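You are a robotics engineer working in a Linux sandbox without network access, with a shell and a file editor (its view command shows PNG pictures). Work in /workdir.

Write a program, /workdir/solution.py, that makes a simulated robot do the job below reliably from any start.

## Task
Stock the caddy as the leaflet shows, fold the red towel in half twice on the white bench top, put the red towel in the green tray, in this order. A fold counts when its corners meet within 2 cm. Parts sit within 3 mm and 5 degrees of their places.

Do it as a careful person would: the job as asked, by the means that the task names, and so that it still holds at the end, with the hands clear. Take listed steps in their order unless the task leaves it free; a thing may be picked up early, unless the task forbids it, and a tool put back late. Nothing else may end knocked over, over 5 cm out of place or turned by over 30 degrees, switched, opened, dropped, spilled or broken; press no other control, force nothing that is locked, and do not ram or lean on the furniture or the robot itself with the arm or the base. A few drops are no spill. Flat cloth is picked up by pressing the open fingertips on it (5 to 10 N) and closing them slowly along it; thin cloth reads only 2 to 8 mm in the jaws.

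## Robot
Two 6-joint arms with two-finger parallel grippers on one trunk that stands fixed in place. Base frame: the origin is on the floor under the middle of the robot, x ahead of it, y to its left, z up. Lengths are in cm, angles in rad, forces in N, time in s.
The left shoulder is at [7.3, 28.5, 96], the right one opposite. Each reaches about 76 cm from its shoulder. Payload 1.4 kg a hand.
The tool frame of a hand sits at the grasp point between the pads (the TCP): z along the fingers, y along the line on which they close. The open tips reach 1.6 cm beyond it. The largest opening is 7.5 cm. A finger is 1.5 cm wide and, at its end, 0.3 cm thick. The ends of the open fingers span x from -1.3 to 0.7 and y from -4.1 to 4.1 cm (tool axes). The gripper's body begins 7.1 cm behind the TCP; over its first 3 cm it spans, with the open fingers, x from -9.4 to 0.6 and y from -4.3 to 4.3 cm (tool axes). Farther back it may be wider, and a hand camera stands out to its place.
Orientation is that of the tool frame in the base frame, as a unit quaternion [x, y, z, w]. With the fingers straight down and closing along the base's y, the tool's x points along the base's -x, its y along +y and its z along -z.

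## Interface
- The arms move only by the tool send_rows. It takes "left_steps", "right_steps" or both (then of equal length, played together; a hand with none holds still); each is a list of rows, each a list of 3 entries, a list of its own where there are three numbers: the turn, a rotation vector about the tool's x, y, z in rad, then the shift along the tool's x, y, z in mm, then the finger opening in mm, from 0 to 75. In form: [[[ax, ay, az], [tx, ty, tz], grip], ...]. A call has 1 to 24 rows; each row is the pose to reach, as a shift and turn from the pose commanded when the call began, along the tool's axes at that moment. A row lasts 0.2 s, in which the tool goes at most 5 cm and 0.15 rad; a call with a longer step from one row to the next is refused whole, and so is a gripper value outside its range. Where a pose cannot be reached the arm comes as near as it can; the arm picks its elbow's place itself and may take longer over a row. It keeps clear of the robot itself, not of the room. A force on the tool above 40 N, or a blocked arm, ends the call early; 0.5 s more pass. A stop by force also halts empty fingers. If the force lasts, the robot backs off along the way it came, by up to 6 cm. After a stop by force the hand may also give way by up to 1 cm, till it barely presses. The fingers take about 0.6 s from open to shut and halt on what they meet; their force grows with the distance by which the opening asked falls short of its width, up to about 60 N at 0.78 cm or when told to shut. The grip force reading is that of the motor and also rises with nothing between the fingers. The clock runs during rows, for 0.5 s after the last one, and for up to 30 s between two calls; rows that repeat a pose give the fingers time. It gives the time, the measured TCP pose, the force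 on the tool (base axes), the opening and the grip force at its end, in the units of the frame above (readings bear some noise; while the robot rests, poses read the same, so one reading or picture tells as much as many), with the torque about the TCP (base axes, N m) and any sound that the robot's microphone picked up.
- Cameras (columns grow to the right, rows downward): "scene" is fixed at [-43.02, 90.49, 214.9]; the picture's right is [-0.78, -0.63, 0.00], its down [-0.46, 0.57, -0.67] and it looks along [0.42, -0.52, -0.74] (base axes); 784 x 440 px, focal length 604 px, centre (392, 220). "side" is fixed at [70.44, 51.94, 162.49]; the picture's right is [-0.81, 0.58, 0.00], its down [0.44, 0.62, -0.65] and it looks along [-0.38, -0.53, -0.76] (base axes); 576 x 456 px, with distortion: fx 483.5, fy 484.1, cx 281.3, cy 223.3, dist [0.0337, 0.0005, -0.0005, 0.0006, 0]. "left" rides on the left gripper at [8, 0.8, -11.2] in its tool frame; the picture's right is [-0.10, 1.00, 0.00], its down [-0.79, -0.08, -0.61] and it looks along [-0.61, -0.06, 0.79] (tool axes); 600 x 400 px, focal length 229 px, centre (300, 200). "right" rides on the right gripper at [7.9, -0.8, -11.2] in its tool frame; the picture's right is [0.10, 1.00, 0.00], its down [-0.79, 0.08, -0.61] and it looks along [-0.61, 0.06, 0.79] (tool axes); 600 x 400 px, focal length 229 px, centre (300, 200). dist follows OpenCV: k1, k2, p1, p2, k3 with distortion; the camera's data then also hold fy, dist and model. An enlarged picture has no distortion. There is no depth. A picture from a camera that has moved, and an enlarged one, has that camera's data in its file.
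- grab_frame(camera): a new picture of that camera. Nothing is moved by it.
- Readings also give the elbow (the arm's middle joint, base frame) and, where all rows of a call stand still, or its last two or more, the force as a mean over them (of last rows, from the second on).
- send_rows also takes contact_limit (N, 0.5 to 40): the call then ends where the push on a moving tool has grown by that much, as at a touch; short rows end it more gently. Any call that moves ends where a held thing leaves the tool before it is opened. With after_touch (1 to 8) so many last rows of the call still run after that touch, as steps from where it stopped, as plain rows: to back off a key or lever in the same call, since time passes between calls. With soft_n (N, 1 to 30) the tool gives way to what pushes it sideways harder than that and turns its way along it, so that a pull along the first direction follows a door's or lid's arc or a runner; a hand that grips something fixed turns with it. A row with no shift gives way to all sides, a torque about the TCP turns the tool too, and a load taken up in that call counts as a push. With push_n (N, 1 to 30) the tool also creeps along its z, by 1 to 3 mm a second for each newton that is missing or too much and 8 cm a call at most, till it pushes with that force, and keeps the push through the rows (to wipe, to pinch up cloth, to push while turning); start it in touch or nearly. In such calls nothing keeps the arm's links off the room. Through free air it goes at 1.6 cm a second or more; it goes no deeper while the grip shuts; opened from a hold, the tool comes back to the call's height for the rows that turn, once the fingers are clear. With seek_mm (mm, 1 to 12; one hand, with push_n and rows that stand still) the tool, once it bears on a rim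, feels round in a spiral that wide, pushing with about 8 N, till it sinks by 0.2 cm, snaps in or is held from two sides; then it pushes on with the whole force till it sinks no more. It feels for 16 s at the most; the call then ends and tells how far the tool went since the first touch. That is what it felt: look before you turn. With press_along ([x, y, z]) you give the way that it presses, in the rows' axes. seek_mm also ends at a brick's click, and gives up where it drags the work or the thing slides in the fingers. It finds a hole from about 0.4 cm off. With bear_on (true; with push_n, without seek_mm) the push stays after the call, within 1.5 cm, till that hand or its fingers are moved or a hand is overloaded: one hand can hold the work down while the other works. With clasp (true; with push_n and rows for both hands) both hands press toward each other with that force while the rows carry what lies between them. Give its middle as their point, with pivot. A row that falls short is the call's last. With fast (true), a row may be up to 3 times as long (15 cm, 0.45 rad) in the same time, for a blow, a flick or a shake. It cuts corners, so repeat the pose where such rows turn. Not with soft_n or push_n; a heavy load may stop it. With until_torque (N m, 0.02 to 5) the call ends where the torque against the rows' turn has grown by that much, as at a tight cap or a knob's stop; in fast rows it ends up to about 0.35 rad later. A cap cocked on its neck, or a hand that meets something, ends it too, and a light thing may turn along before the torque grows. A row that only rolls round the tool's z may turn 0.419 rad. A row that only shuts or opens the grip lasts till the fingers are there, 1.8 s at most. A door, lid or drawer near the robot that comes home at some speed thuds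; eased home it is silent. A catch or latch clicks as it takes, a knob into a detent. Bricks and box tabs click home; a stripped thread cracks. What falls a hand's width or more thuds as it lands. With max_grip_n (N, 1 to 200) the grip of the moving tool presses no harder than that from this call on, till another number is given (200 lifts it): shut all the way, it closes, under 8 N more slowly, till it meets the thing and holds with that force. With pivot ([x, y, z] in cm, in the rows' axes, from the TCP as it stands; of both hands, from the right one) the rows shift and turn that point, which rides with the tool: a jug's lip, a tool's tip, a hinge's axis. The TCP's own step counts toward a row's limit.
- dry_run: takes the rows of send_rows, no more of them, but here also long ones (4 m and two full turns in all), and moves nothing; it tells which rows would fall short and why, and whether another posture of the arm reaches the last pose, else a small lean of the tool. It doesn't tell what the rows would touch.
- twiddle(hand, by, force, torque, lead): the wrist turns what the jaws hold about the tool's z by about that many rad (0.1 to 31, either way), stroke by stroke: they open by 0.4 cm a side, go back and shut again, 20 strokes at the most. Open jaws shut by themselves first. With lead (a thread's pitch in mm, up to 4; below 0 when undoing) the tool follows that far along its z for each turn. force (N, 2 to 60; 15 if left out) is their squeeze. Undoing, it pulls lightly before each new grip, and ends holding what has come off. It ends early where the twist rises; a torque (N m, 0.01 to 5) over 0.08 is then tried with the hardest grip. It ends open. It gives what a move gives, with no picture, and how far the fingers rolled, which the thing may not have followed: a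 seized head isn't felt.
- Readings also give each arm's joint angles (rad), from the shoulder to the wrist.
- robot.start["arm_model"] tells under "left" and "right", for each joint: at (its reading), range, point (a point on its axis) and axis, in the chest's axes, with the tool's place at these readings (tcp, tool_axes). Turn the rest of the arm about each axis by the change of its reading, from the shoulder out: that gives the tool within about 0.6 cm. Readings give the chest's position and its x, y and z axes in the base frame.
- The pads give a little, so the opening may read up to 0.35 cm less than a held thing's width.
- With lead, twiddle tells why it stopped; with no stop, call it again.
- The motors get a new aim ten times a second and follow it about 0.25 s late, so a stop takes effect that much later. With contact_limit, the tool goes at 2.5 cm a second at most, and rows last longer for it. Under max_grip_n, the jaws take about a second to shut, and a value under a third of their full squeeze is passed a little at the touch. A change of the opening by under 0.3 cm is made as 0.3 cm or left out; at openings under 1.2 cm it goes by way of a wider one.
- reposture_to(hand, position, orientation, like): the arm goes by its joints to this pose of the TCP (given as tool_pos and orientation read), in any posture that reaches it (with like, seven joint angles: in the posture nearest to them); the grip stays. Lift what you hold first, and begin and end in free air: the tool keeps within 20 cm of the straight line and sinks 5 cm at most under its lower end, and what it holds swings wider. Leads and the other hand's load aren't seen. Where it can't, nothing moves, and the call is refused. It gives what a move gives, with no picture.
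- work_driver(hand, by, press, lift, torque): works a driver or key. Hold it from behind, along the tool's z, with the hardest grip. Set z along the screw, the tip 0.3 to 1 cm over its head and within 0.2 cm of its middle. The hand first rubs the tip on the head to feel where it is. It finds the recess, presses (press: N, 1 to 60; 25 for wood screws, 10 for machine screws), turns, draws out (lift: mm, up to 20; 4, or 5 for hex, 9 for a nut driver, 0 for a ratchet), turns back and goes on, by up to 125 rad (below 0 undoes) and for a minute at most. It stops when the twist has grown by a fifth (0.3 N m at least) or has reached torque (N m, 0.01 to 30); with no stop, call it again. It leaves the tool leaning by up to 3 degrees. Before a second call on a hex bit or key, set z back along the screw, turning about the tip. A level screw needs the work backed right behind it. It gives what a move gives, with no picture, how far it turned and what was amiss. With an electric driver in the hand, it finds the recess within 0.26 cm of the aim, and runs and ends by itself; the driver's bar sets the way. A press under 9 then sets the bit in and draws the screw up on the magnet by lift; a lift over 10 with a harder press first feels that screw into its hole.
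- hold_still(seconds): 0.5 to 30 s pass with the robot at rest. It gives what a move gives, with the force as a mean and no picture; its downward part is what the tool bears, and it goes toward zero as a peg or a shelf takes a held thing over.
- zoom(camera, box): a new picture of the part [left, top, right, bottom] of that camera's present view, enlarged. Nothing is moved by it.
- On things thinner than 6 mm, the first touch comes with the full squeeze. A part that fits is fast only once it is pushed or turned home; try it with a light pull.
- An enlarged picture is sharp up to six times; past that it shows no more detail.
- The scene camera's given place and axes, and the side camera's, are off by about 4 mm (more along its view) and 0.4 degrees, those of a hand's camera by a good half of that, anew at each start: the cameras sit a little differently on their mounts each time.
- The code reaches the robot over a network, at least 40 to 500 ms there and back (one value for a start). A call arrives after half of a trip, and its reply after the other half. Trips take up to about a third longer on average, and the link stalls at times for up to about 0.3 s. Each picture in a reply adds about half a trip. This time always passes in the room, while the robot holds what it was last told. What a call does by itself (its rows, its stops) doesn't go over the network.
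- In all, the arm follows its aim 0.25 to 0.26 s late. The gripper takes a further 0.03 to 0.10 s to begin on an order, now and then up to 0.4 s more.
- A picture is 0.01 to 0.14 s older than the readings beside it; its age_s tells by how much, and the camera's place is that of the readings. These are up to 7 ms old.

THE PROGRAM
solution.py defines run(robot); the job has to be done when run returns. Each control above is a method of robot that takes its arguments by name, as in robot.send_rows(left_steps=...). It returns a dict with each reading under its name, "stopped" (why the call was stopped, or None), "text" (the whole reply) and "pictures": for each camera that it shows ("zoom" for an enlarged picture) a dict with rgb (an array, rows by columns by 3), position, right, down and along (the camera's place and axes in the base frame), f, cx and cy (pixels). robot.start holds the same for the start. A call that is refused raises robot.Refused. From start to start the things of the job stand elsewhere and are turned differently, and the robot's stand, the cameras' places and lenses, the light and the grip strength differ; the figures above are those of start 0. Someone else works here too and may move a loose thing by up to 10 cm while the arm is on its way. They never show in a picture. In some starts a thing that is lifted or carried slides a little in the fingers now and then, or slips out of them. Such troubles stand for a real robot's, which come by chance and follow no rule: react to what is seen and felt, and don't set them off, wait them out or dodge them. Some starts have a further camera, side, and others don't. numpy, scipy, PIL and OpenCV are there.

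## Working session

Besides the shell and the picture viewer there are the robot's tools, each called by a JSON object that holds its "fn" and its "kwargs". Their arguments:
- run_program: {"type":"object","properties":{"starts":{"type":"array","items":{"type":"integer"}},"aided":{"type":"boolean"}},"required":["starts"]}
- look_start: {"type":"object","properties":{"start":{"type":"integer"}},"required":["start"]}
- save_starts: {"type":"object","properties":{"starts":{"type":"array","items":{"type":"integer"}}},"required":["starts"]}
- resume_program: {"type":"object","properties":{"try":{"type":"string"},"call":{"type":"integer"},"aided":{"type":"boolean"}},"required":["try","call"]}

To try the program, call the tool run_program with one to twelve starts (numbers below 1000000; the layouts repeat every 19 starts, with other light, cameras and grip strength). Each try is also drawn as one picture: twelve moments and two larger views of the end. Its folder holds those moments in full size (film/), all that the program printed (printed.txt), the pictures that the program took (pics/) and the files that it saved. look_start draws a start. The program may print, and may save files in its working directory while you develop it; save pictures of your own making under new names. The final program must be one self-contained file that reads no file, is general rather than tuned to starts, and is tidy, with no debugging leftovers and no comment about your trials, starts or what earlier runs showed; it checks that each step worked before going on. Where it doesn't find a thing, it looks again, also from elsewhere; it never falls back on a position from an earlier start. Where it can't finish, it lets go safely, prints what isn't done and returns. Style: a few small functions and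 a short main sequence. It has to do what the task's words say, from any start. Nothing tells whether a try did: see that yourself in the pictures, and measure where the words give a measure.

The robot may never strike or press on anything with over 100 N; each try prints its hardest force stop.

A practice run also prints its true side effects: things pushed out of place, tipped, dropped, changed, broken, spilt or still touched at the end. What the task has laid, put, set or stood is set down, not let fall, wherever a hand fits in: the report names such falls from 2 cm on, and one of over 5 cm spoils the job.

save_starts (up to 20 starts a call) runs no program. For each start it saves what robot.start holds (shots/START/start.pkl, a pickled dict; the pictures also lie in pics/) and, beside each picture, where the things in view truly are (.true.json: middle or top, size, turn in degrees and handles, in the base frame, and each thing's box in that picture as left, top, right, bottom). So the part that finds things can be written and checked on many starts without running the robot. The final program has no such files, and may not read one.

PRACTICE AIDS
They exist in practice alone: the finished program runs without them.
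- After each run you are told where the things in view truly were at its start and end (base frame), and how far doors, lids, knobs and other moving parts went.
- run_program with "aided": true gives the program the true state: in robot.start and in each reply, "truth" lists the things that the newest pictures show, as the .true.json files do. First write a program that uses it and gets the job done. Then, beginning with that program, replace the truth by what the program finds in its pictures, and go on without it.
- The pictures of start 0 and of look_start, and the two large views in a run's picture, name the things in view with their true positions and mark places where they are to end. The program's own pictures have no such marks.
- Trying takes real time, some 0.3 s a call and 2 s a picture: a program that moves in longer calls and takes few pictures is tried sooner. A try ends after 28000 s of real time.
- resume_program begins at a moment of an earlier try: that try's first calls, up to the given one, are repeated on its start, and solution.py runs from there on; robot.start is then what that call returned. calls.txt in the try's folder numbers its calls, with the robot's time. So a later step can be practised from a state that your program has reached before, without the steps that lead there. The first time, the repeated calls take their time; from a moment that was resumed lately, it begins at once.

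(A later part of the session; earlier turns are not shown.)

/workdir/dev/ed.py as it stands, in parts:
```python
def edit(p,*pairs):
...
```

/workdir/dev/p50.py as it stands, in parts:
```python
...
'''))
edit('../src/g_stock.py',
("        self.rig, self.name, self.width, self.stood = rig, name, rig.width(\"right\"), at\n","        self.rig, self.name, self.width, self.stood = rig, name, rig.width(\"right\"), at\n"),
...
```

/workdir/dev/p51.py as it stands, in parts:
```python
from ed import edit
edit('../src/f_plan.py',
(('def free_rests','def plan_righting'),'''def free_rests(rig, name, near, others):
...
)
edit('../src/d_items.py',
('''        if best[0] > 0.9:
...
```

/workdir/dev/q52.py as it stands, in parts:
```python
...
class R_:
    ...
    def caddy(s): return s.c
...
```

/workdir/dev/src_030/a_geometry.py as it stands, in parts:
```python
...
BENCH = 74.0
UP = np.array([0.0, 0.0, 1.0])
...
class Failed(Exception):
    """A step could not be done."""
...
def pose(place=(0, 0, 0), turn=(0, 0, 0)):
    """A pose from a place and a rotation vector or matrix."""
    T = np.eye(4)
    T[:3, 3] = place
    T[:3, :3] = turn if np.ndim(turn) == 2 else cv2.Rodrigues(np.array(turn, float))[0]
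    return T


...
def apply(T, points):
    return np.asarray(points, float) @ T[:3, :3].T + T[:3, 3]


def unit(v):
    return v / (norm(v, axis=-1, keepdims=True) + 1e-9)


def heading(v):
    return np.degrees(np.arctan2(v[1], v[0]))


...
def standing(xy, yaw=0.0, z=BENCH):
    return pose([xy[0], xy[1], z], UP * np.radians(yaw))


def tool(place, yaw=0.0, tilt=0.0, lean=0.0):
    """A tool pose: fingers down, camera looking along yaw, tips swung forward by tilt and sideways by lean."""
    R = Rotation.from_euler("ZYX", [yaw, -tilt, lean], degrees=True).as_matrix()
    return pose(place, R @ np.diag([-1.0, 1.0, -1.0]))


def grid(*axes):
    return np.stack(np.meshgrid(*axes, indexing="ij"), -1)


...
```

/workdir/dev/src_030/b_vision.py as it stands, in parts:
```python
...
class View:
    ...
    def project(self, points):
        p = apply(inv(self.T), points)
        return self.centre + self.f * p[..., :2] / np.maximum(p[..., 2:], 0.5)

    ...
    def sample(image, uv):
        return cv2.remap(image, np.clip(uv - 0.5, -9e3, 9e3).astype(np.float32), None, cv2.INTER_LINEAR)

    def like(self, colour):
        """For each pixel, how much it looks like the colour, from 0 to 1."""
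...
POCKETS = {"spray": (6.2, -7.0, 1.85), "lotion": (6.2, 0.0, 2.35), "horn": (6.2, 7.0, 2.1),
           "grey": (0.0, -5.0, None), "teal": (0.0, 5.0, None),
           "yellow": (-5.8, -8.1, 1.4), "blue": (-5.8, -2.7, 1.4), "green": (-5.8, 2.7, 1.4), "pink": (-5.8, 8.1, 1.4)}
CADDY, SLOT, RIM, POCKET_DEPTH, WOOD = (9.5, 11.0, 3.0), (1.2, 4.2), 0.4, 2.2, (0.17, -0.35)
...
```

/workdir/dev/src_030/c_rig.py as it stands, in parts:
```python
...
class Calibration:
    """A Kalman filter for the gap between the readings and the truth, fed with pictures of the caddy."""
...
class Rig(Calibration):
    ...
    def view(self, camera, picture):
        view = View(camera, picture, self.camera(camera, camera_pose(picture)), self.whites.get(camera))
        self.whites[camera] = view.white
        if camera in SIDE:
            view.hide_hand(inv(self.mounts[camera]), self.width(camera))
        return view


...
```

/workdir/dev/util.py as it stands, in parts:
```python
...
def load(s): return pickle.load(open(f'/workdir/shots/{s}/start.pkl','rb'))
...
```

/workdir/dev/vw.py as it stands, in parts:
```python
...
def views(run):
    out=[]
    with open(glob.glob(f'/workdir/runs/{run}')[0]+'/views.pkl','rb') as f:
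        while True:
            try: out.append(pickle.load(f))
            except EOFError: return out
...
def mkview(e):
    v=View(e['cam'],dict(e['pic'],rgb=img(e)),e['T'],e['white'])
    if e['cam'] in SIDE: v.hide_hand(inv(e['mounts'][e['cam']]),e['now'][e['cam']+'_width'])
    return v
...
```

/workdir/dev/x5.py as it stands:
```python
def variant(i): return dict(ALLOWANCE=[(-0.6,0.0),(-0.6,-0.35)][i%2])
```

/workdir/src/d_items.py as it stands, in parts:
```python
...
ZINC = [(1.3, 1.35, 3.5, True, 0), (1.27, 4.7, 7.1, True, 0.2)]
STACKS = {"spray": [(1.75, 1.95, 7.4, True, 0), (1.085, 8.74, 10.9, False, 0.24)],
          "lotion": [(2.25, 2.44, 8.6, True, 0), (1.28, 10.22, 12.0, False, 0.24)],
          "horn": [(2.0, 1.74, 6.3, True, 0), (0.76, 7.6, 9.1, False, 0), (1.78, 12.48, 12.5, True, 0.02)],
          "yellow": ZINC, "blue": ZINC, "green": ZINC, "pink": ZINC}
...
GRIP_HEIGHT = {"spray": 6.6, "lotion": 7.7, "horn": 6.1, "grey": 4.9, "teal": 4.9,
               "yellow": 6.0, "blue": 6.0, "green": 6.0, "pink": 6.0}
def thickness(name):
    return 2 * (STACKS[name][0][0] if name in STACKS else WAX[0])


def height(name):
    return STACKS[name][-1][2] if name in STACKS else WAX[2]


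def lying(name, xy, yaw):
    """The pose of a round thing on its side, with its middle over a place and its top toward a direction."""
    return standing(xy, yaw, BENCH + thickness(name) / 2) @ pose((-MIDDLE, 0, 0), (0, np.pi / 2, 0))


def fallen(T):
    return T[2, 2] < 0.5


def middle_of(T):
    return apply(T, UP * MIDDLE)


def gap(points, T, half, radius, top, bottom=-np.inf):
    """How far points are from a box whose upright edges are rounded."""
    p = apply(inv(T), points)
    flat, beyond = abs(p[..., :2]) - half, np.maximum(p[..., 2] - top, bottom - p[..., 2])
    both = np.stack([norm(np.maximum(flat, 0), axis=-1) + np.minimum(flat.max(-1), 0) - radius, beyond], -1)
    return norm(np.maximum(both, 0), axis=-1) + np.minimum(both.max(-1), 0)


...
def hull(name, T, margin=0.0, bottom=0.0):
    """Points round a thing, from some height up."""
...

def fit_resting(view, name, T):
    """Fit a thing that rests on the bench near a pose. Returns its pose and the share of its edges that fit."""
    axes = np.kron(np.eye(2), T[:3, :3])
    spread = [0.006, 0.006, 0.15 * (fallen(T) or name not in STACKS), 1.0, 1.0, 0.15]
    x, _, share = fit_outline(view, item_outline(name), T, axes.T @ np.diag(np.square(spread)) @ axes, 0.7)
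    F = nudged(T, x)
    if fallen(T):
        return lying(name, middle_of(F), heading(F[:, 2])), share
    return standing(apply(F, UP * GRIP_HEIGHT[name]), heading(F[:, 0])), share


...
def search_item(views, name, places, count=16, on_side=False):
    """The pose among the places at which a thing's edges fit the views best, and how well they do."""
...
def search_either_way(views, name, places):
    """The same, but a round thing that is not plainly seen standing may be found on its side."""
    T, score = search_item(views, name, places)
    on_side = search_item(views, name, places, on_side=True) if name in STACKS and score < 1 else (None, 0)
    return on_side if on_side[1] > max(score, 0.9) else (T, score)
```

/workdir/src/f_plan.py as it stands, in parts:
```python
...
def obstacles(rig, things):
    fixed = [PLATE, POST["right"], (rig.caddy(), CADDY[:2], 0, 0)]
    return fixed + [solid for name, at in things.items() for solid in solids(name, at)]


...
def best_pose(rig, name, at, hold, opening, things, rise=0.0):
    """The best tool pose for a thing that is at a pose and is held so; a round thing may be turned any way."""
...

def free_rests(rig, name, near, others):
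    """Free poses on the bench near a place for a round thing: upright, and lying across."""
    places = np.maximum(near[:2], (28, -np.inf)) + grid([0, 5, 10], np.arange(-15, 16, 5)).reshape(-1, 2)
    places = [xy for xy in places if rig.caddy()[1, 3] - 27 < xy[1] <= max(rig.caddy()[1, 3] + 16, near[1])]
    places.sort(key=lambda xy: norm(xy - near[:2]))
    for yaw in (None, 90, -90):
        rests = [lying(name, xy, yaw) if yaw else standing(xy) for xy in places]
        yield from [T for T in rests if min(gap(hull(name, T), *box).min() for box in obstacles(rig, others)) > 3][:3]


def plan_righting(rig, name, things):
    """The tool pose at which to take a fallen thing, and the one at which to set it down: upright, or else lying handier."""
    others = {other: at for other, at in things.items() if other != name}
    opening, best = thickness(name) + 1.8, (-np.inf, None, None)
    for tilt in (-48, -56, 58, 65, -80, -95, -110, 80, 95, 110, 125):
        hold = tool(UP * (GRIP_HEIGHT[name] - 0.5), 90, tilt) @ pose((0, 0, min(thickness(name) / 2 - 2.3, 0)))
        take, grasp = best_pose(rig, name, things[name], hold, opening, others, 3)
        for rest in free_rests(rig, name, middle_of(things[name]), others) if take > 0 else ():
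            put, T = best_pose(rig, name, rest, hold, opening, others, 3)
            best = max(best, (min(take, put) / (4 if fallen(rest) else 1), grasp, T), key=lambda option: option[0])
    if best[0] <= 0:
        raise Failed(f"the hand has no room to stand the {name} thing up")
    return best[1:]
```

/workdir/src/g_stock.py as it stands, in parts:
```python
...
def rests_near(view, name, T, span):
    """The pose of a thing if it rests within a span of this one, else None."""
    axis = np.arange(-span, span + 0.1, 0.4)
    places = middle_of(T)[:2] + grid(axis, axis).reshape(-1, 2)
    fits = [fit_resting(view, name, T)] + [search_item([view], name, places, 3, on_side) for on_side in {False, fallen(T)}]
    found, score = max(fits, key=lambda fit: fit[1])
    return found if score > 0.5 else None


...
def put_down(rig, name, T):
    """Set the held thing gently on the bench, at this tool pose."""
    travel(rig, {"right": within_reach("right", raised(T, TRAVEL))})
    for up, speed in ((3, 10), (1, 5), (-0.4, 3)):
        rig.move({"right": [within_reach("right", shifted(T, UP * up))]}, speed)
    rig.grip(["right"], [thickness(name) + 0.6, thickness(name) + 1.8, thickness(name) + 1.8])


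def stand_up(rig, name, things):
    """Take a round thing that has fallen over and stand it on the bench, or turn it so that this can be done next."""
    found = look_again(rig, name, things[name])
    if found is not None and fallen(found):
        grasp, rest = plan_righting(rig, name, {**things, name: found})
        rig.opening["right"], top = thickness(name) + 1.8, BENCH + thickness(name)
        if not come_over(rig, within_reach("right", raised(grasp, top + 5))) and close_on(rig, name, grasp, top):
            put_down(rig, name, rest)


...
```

View /workdir/v/a.png

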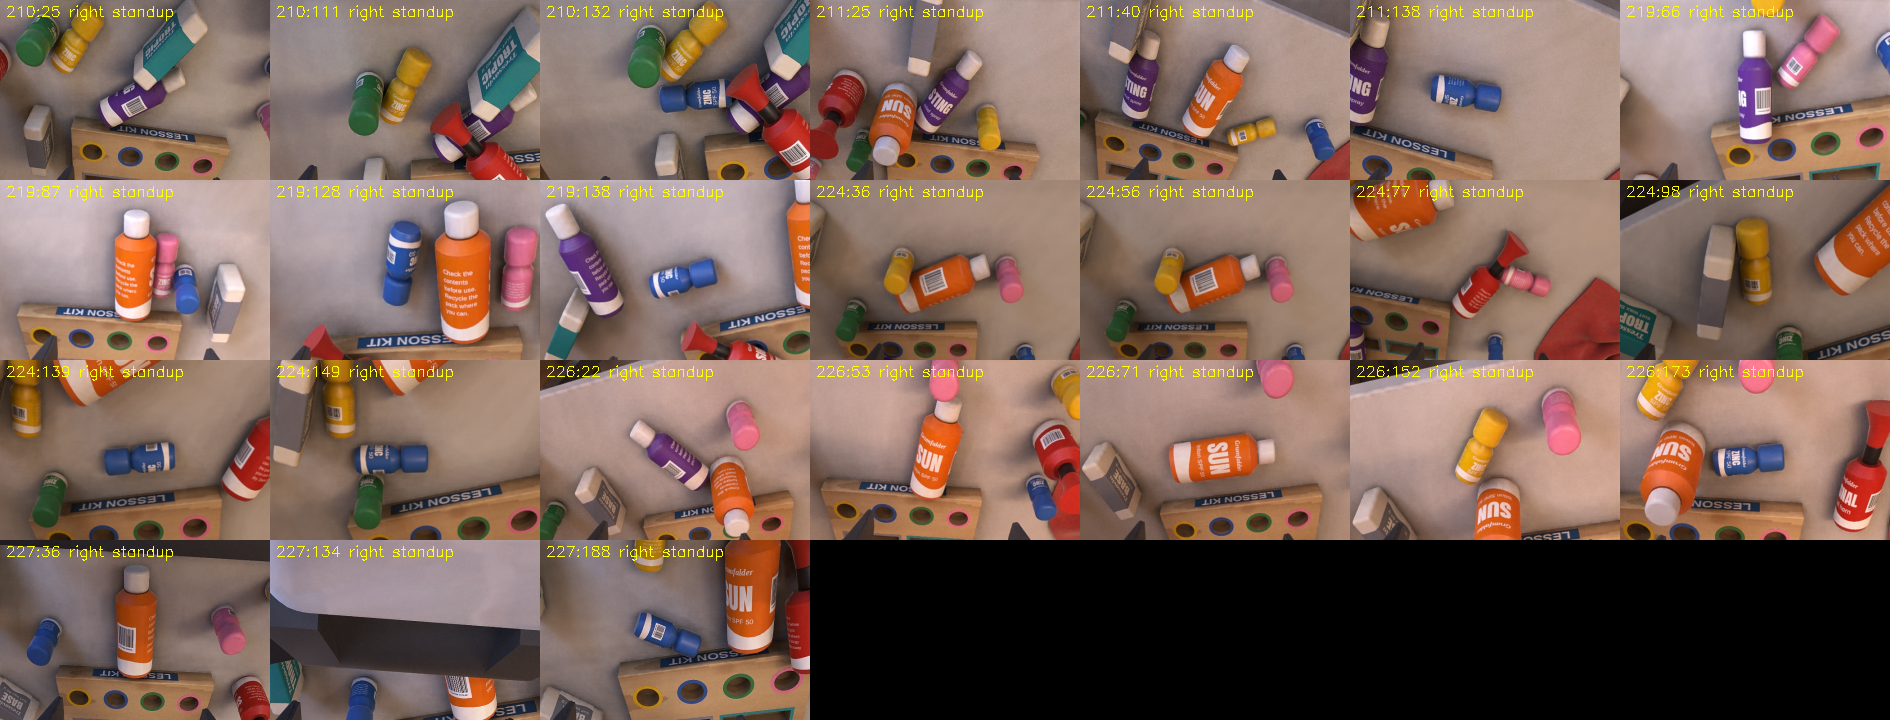

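```bash
cd /workdir/dev; cat > p52.py <<'EOF'
from ed import edit
edit('../src/d_items.py',
('''def fit_resting(view, name, T):''','''def right_way_round(view, name, T):
    """From -1 to 1, how well the ends of a lying thing agree with a pose: a pale band below the label, colour above it."""
    radius, bottom, top, *_ = STACKS[name][0]
    toward = unit(apply(inv(T), view.T[:3, 3]) * [1, 1, 0])

    def colour(levels):
        spots = radius * toward + grid([0], [-0.3, 0, 0.3], levels).reshape(-1, 3)
        return view.sample(view.like(name), view.project(apply(T, spots[None]))).mean()

    return colour([top + 0.4] + [0.3] * (STACKS[name] is ZINC)) - colour([bottom - 0.4, height(name) + 1])


def fit_resting(view, name, T):'''),
("heading(F[:, 2])), share\n","heading(F[:, 2])), share * min(0.7 + 0.6 * right_way_round(view, name, F), 1.1)\n"))
edit('../src/g_stock.py',("places, 3, on_side)","places, 8 if on_side else 3, on_side)"))
EOF
PYTHONPATH=. python3 p52.py; cat > q53.py <<'EOF'
from vw import *
from multiprocessing import Pool
KIND={'horn':'signal horn','lotion':'sun lotion bottle','spray':'sting spray can'}
CASES={'210':[(25,'spray',128),(111,'yellow',148),(132,'blue',-91)],'211':[(25,'spray',151),(40,'lotion',168),(138,'blue',97),(118,'horn',0)],'219':[(87,'lotion',180),(128,'blue',-14),(138,'blue',90)],
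'224':[(36,'lotion',110),(77,'horn',151),(98,'yellow',161),(139,'blue',-91),(149,'blue',76)],'226':[(22,'spray',-142),(53,'lotion',169),(71,'lotion',90),(152,'yellow',144),(173,'blue',99),(141,'horn',161)],'227':[(36,'lotion',180),(188,'blue',57)]}
def job(s):
    A=views('031_start'+s);out=[]
    for n,name,yaw in CASES[s]:
        E=[];k=n-1
        while A[k]['tag']=='survey' and len(E)<9: E.insert(0,A[k]);k-=1
        V=[mkview(e) for e in E];c=Calibration(None);c.errors=E[0]['errors']
        places = grid(np.arange(16, 74, 0.5), np.arange(-72, 12, 0.5), [BENCH]).reshape(-1, 3)
        places = places[gap(places, c.caddy(), CADDY[:2], 0, 0) > 0.5, :2]
        T,sc=search_item(V,name,places);F,f=search_item(V,name,places,on_side=True)
        o=f'{s}:{n} {name} nv {len(V)} stand {sc:.2f} lie {f:.2f} '+(f'{middle_of(F)[:2]} {heading(F[:,2]):.0f} (true {yaw})' if F is not None else '')
        things={}
        if A[n]['tag']=='standup' and F is not None:
            v=mkview(A[n]);G=rests_near(v,name,F,4)
            o+=' | close '+('None' if G is None else f'{heading(G[:,2]):.0f} {fallen(G)} sh {fit_resting(v,name,G)[1]:.2f} way {right_way_round(v,name,G):.2f}')
            for m in POCKETS:
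                if m!=name:
                    T,sc=search_either_way(V,m,places)
                    if sc>.55: things[m]=T
            things[name]=F if G is None else G
        out.append((o,s,n,name,c.caddy(),things))
    return out
with Pool(2) as p: R=sum(p.map(job,CASES),[])
for r in R: print(r[0])
pickle.dump(R,open('lying.pkl','wb'))
EOF
time python3 q53.py
```

```text
210:25 spray nv 3 stand 0.59 lie 0.89 [ 32.67 -28.31] 128 (true 128) | close 128 True sh 0.69 way 0.93
210:111 yellow nv 9 stand 0.85 lie 1.48 [ 26.46 -35.17] 148 (true 148) | close 148 True sh 1.04 way 0.77
210:132 blue nv 9 stand 0.52 lie 1.12 [ 31.74 -36.56] 89 (true -91) | close -91 True sh 0.84 way 0.50
211:25 spray nv 6 stand 0.70 lie 1.52 [ 47.19 -28.94] 151 (true 151) | close 152 True sh 0.82 way 0.98
211:40 lotion nv 6 stand 0.61 lie 1.39 [ 45.9  -21.27] 169 (true 168) | close 168 True sh 0.77 way 0.75
211:138 blue nv 9 stand 0.56 lie 1.04 [ 45.66 -21.89] -81 (true 97) | close 98 True sh 0.91 way 0.96
211:118 horn nv 9 stand 0.56 lie 0.74 [61.29  7.37] 13 (true 0)
219:87 lotion nv 9 stand 0.75 lie 1.22 [ 37.2  -31.02] -179 (true 180) | close -179 True sh 0.88 way 0.77
219:128 blue nv 9 stand 0.73 lie 0.80 [ 33.62 -35.49] 165 (true -14) | close -14 True sh 0.88 way 0.98
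219:138 blue nv 9 stand 0.50 lie 1.64 [ 36.42 -42.1 ] 90 (true 90) | close 90 True sh 0.97 way 0.91
224:36 lotion nv 9 stand 0.48 lie 1.16 [ 41.82 -35.37] 112 (true 110) | close 112 True sh 0.83 way 0.77
224:77 horn nv 9 stand 0.58 lie 1.01 [ 44.48 -25.56] 152 (true 151) | close 153 True sh 0.92 way 0.93
224:98 yellow nv 9 stand 0.76 lie 1.14 [ 35.69 -46.7 ] 161 (true 161) | close 161 True sh 0.93 way 0.78
224:139 blue nv 9 stand 0.60 lie 1.49 [ 44.31 -39.03] -90 (true -91) | close -90 True sh 0.75 way 0.99
224:149 blue nv 9 stand 0.48 lie 1.10 [ 43.93 -44.75] -104 (true 76) | close 76 True sh 0.79 way 0.99
226:22 spray nv 6 stand 0.74 lie 1.14 [ 33.77 -39.6 ] -142 (true -142) | close -143 True sh 0.74 way 0.80
226:53 lotion nv 6 stand 0.53 lie 0.82 [ 36.24 -30.66] -11 (true 169) | close None
226:71 lotion nv 6 stand 0.55 lie 1.40 [ 36.58 -37.72] 91 (true 90) | close 90 True sh 0.90 way 0.98
226:152 yellow nv 9 stand 0.68 lie 1.57 [ 29.27 -37.91] 143 (true 144) | close 143 True sh 1.04 way 0.80
226:173 blue nv 9 stand 0.58 lie 1.02 [ 37.6  -31.27] -81 (true 99) | close 100 True sh 0.96 way 0.95
226:141 horn nv 9 stand 0.56 lie 0.68 [36.97  5.54] -118 (true 161)
227:36 lotion nv 9 stand 0.58 lie 1.62 [ 27.36 -31.03] -178 (true 180) | close -178 True sh 0.81 way 0.95
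227:188 blue nv 9 stand 0.64 lie 1.05 [ 29.91 -36.49] -123 (true 57) | close -122 True sh 0.53 way 0.51
real	2m45.969s
user	5m25.698s
sys	0m2.555s
```

```bash
cd /workdir/dev; cat > p53.py <<'EOF'
from ed import edit
edit('../src/g_stock.py',(('    places = middle_of(T)[:2] + grid(axis','    found, score = max(fits'),'''    fits = [fit_resting(view, name, T), search_item([view], name, middle_of(T)[:2] + grid(axis, axis).reshape(-1, 2), 3)]
    if fallen(T):
        fits += [fit_resting(view, name, lying(name, middle_of(T) + along * T[:3, 2], heading(T[:, 2]) + turn))
                 for along in np.arange(-3.5, 2.2, 0.7) for turn in (0, 180)]
'''))
edit('../src/d_items.py',("search_item(views, name, places, on_side=True)","search_item(views, name, places, 32, on_side=True)"))
EOF
PYTHONPATH=. python3 p53.py; cat > q54.py <<'EOF'
from vw import *
R=pickle.load(open('lying.pkl','rb'))
class R_:
    def __init__(s,c): s.c=c
    def caddy(s): return s.c
cache={}
for o,s,n,name,c,things in R:
    if not things: continue
    if s not in cache: cache={s:views('031_start'+s)}
    v=mkview(cache[s][n]);F=things[name];G=rests_near(v,name,lying(name,middle_of(F),heading(F[:,2])),4)
    rig=R_(c);things[name]=G;others={k:T for k,T in things.items() if k!=name and gap(middle_of(T),c,CADDY[:2],0,99)>0 and norm(middle_of(T)-middle_of(G))>2}
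    res=[]
    for op in (1.8,1.0):
      for hs in ([GRIP_HEIGHT[name]-.5],[2.5,4]):
        best=max((best_pose(rig,name,G,tool(UP*h,90,t)@pose((0,0,min(thickness(name)/2-2.3,0))),thickness(name)+op,others,3)[0],t) for t in (-48,-56,58,65,-80,-95,-110,80,95,110,125) for h in hs)
        res.append('%.1f/%d'%best)
    rests=list(free_rests(rig,name,middle_of(G),others))
    print(s,n,name,round(heading(G[:,2])),'%.2f'%fit_resting(v,name,G)[1],*res,'rests',sum(not fallen(T) for T in rests),sum(map(fallen,rests)),len(others))
EOF
time python3 q54.py
```

```text
210 25 spray 128 0.70 -0.1/-95 0.4/-80 0.0/-95 0.7/-80 rests 0 0 8
210 111 yellow 148 1.04 -0.6/-110 -0.8/-80 -0.4/-80 -0.6/-80 rests 3 6 8
210 132 blue -91 0.84 -0.7/80 -0.1/95 -0.4/58 -0.0/95 rests 3 4 7
211 25 spray 152 0.82 -0.5/-48 -0.6/-48 -0.1/-48 -0.5/-48 rests 1 0 8
211 40 lotion 168 0.77 1.5/-95 1.5/-95 1.5/-95 1.5/-95 rests 1 0 8
211 138 blue 98 0.91 1.4/65 1.4/65 1.4/65 1.4/65 rests 2 4 6
219 87 lotion -179 0.88 -1.0/-110 -0.3/-56 -1.0/-56 -0.3/-56 rests 3 1 7
219 128 blue -14 0.88 0.9/95 0.6/80 1.1/95 0.9/80 rests 3 2 6
219 138 blue 90 0.97 1.4/-95 1.4/-95 1.4/-95 1.4/-95 rests 3 5 6
224 36 lotion 112 0.83 1.2/-56 -0.6/80 1.2/-56 -0.6/80 rests 0 0 7
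224 77 horn 152 0.93 1.4/-80 1.5/-95 1.3/-80 1.5/-95 rests 0 0 7
224 98 yellow 161 0.93 -1.0/-80 -0.8/-95 -0.7/-80 -0.4/-80 rests 3 3 7
224 139 blue -90 0.75 1.3/-80 1.3/-80 1.4/110 1.4/110 rests 2 2 7
224 149 blue 76 0.79 0.8/95 0.6/80 1.2/95 0.7/80 rests 3 5 6
226 22 spray -143 0.74 1.4/-56 1.4/-48 1.4/-56 1.4/-48 rests 3 0 8
226 53 lotion 170 0.74 1.5/-95 1.3/-80 1.5/-95 1.3/-80 rests 3 4 8
226 71 lotion 90 0.90 1.4/-95 1.4/-80 1.4/-110 1.4/-80 rests 3 5 7
226 152 yellow 142 1.04 -0.7/-56 -0.5/-56 -0.2/-95 -0.2/-95 rests 3 5 7
226 173 blue 100 0.96 0.7/-56 0.7/95 0.7/-56 1.0/95 rests 3 1 8
227 36 lotion -178 0.81 0.7/-110 1.5/-95 0.7/-110 1.5/-95 rests 1 0 7
227 188 blue 57 0.95 -0.6/-110 0.7/-95 -0.2/-110 0.9/-95 rests 1 1 7
real	0m42.575s
user	0m42.506s
sys	0m0.183s
```

```bash
cd /workdir/dev; cat > p54.py <<'EOF'
from ed import edit
edit('../src/f_plan.py',
(('def free_rests',None),'''def free_rests(rig, name, near, others):
    """Some free poses on the bench near a place for a round thing: upright, and lying across."""
    (x, y), boxes = rig.caddy()[:2, 3], obstacles(rig, others)
    places = grid(np.arange(max(min(near[0], x - 18), 27), x + 6, 2.5), np.arange(y - 26, y + 20, 2.5)).reshape(-1, 2)
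    for yaw in (None, 90, -90):
        rests = [lying(name, xy, yaw) if yaw else standing(xy) for xy in places]
        room = np.array([min(gap(hull(name, T), *box).min() for box in boxes) for T in rests])
        for _ in range(4):
            k = (np.minimum(room, 5) - 0.04 * norm(places - near[:2], axis=1)).argmax()
            if room[k] > 1.5:
                yield rests[k]
            room[norm(places - places[k], axis=1) < 6] = -np.inf


def plan_righting(rig, name, things, opening):
    """The tool pose at which to take a fallen thing, and the one at which to set it down: upright, or else lying handier."""
    others = {other: at for other, at in things.items() if other != name}
    rests, best = list(free_rests(rig, name, middle_of(things[name]), others)), (-np.inf, None, None)
    for z, tilt in grid([GRIP_HEIGHT[name] - 0.5, 2.8], [-48, -56, 58, 65, -80, -95, -110, 80, 95, 110]).reshape(-1, 2):
        hold = tool(UP * z, 90, tilt) @ pose((0, 0, min(thickness(name) / 2 - 2.3, 0)))
        take, grasp = best_pose(rig, name, things[name], hold, opening, others, 3)
        for rest in rests if take > max(best[0], 0) else ():
            put, T = best_pose(rig, name, rest, hold, opening, others, 3)
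            best = max(best, (min(take, put) / (4 if fallen(rest) else 1), grasp, T), key=lambda option: option[0])
    if best[0] <= 0:
        raise Failed(f"the hand has no room to stand the {name} thing up")
    return best[1:]
'''))
edit('../src/g_stock.py',('''        grasp, rest = plan_righting(rig, name, {**things, name: found})
        rig.opening["right"], top = thickness(name) + 1.8, BENCH + thickness(name)
''','''        rig.opening["right"], top = thickness(name) + 1.3, BENCH + thickness(name)
        grasp, rest = plan_righting(rig, name, {**things, name: found}, rig.opening["right"])
'''),("[thickness(name) + 0.6, thickness(name) + 1.8, thickness(name) + 1.8]","[thickness(name) + more for more in (0.5, 1.3, 1.3)]"))
EOF
PYTHONPATH=. python3 p54.py; cat > q55.py <<'EOF'
from vw import *
import time
from multiprocessing import Pool
R=pickle.load(open('lying.pkl','rb'))
class R_:
    def __init__(s,c): s.c=c
    def caddy(s): return s.c
def job(r):
    o,s,n,name,c,things=r
    v=mkview(views('031_start'+s)[n]);F=things[name];G=rests_near(v,name,lying(name,middle_of(F),heading(F[:,2])),4)
    rig=R_(c);others={k:T for k,T in things.items() if k!=name and gap(middle_of(T),c,CADDY[:2],0,99)>0 and norm(middle_of(T)-middle_of(G))>2}
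    t=time.time();o=[]
    for k in range(3):
        try:
            g,p=plan_righting(rig,name,{**others,name:G},thickness(name)+1.3);h=inv(G)@g;G=p@inv(g)@G
            o.append('%s%d@%.0f %s'%('L' if fallen(G) else 'S',round(np.degrees(np.arctan2(-h[2,0],-h[2,2]))),h[2,3],middle_of(G)[:2].round()))
            if not fallen(G): break
        except Failed: o.append('--');break
    return f'{s} {n} {name} {o} {time.time()-t:.0f}s'
with Pool(2) as p: print(*p.map(job,[r for r in R if r[-1]]),sep='\n')
EOF
time python3 q55.py
```

```text
210 25 spray ['L-56@3 [ 51. -49.]', 'S-56@6 [51. -6.]'] 5s
210 111 yellow ['--'] 2s
210 132 blue ['--'] 2s
211 25 spray ['--'] 2s
211 40 lotion ['S-48@7 [ 45. -21.]'] 3s
211 138 blue ['S65@6 [ 45. -19.]'] 3s
219 87 lotion ['--'] 2s
219 128 blue ['L95@5 [ 37. -39.]', 'S-56@6 [ 35. -39.]'] 6s
219 138 blue ['S-56@6 [ 50. -61.]'] 4s
224 36 lotion ['S-56@7 [ 46. -21.]'] 2s
224 77 horn ['S-48@6 [ 56. -59.]'] 3s
224 98 yellow ['--'] 2s
224 139 blue ['L-95@5 [ 56. -21.]', 'S-56@6 [ 56. -21.]'] 7s
224 149 blue ['S-56@6 [ 43. -39.]'] 2s
226 22 spray ['S-48@6 [ 34. -41.]'] 2s
226 53 lotion ['S-48@7 [ 50. -17.]'] 3s
226 71 lotion ['S65@7 [ 35. -39.]'] 5s
226 152 yellow ['--'] 2s
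226 173 blue ['S-56@6 [ 37. -29.]'] 3s
227 36 lotion ['L-80@3 [ 27. -32.]', 'S-56@7 [ 44. -12.]'] 6s
227 188 blue ['L-95@3 [ 32. -12.]', 'S-56@6 [ 32. -12.]'] 6s
real	0m48.428s
user	1m20.929s
sys	0m0.292s
```

```bash
cd /workdir; dev/build.sh dev/xlog.py dev/tab.py dev/wr.py dev/e12.py dev/x5.py; cd dev; timeout 500 python3 mock.py "[18,2]" 2>&1 | tail -5 | cut -c1-200; cd ..; dev/build.sh; python3 -m pyflakes solution.py 2>&1 | head; grep -n "#" solution.py | grep -v "# ------" | cut -c1-170; awk 'length>135' solution.py | wc -l
```

```text
1979 solution.py
[258 1 p0] DONE
===== 18
Not done: putting the folded towel in the tray; the towel does not lie folded in the tray.
===== 2
Not done: putting the folded towel in the tray; the towel does not lie folded in the tray.
1841 solution.py
python3.13: No module named pyflakes
166:# Colours as (red over green, blue over yellow), in logarithms against the bench top, with their spread.
309:# Pockets in the leaflet's order: place in the caddy's frame (on its top, x toward the back row) and radius.
380:# What the pictures have to show: each arm's joint offsets, foot and camera mount; the fixed cameras' places;
381:# the play that differs from one picture to the next; and the caddy's place and turn.
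568:# Round things as cylinders from the label up, each (radius, bottom, top, coloured, rounding of the top edge).
569:# A wax block as half its thickness, half its length and its height.
1546:# The layers of a fold take bends of different lengths. Pinching the first fold askew and laying the second
1547:# a little short, by this many degrees and cm, evens that out, so that the corners meet.
6
```

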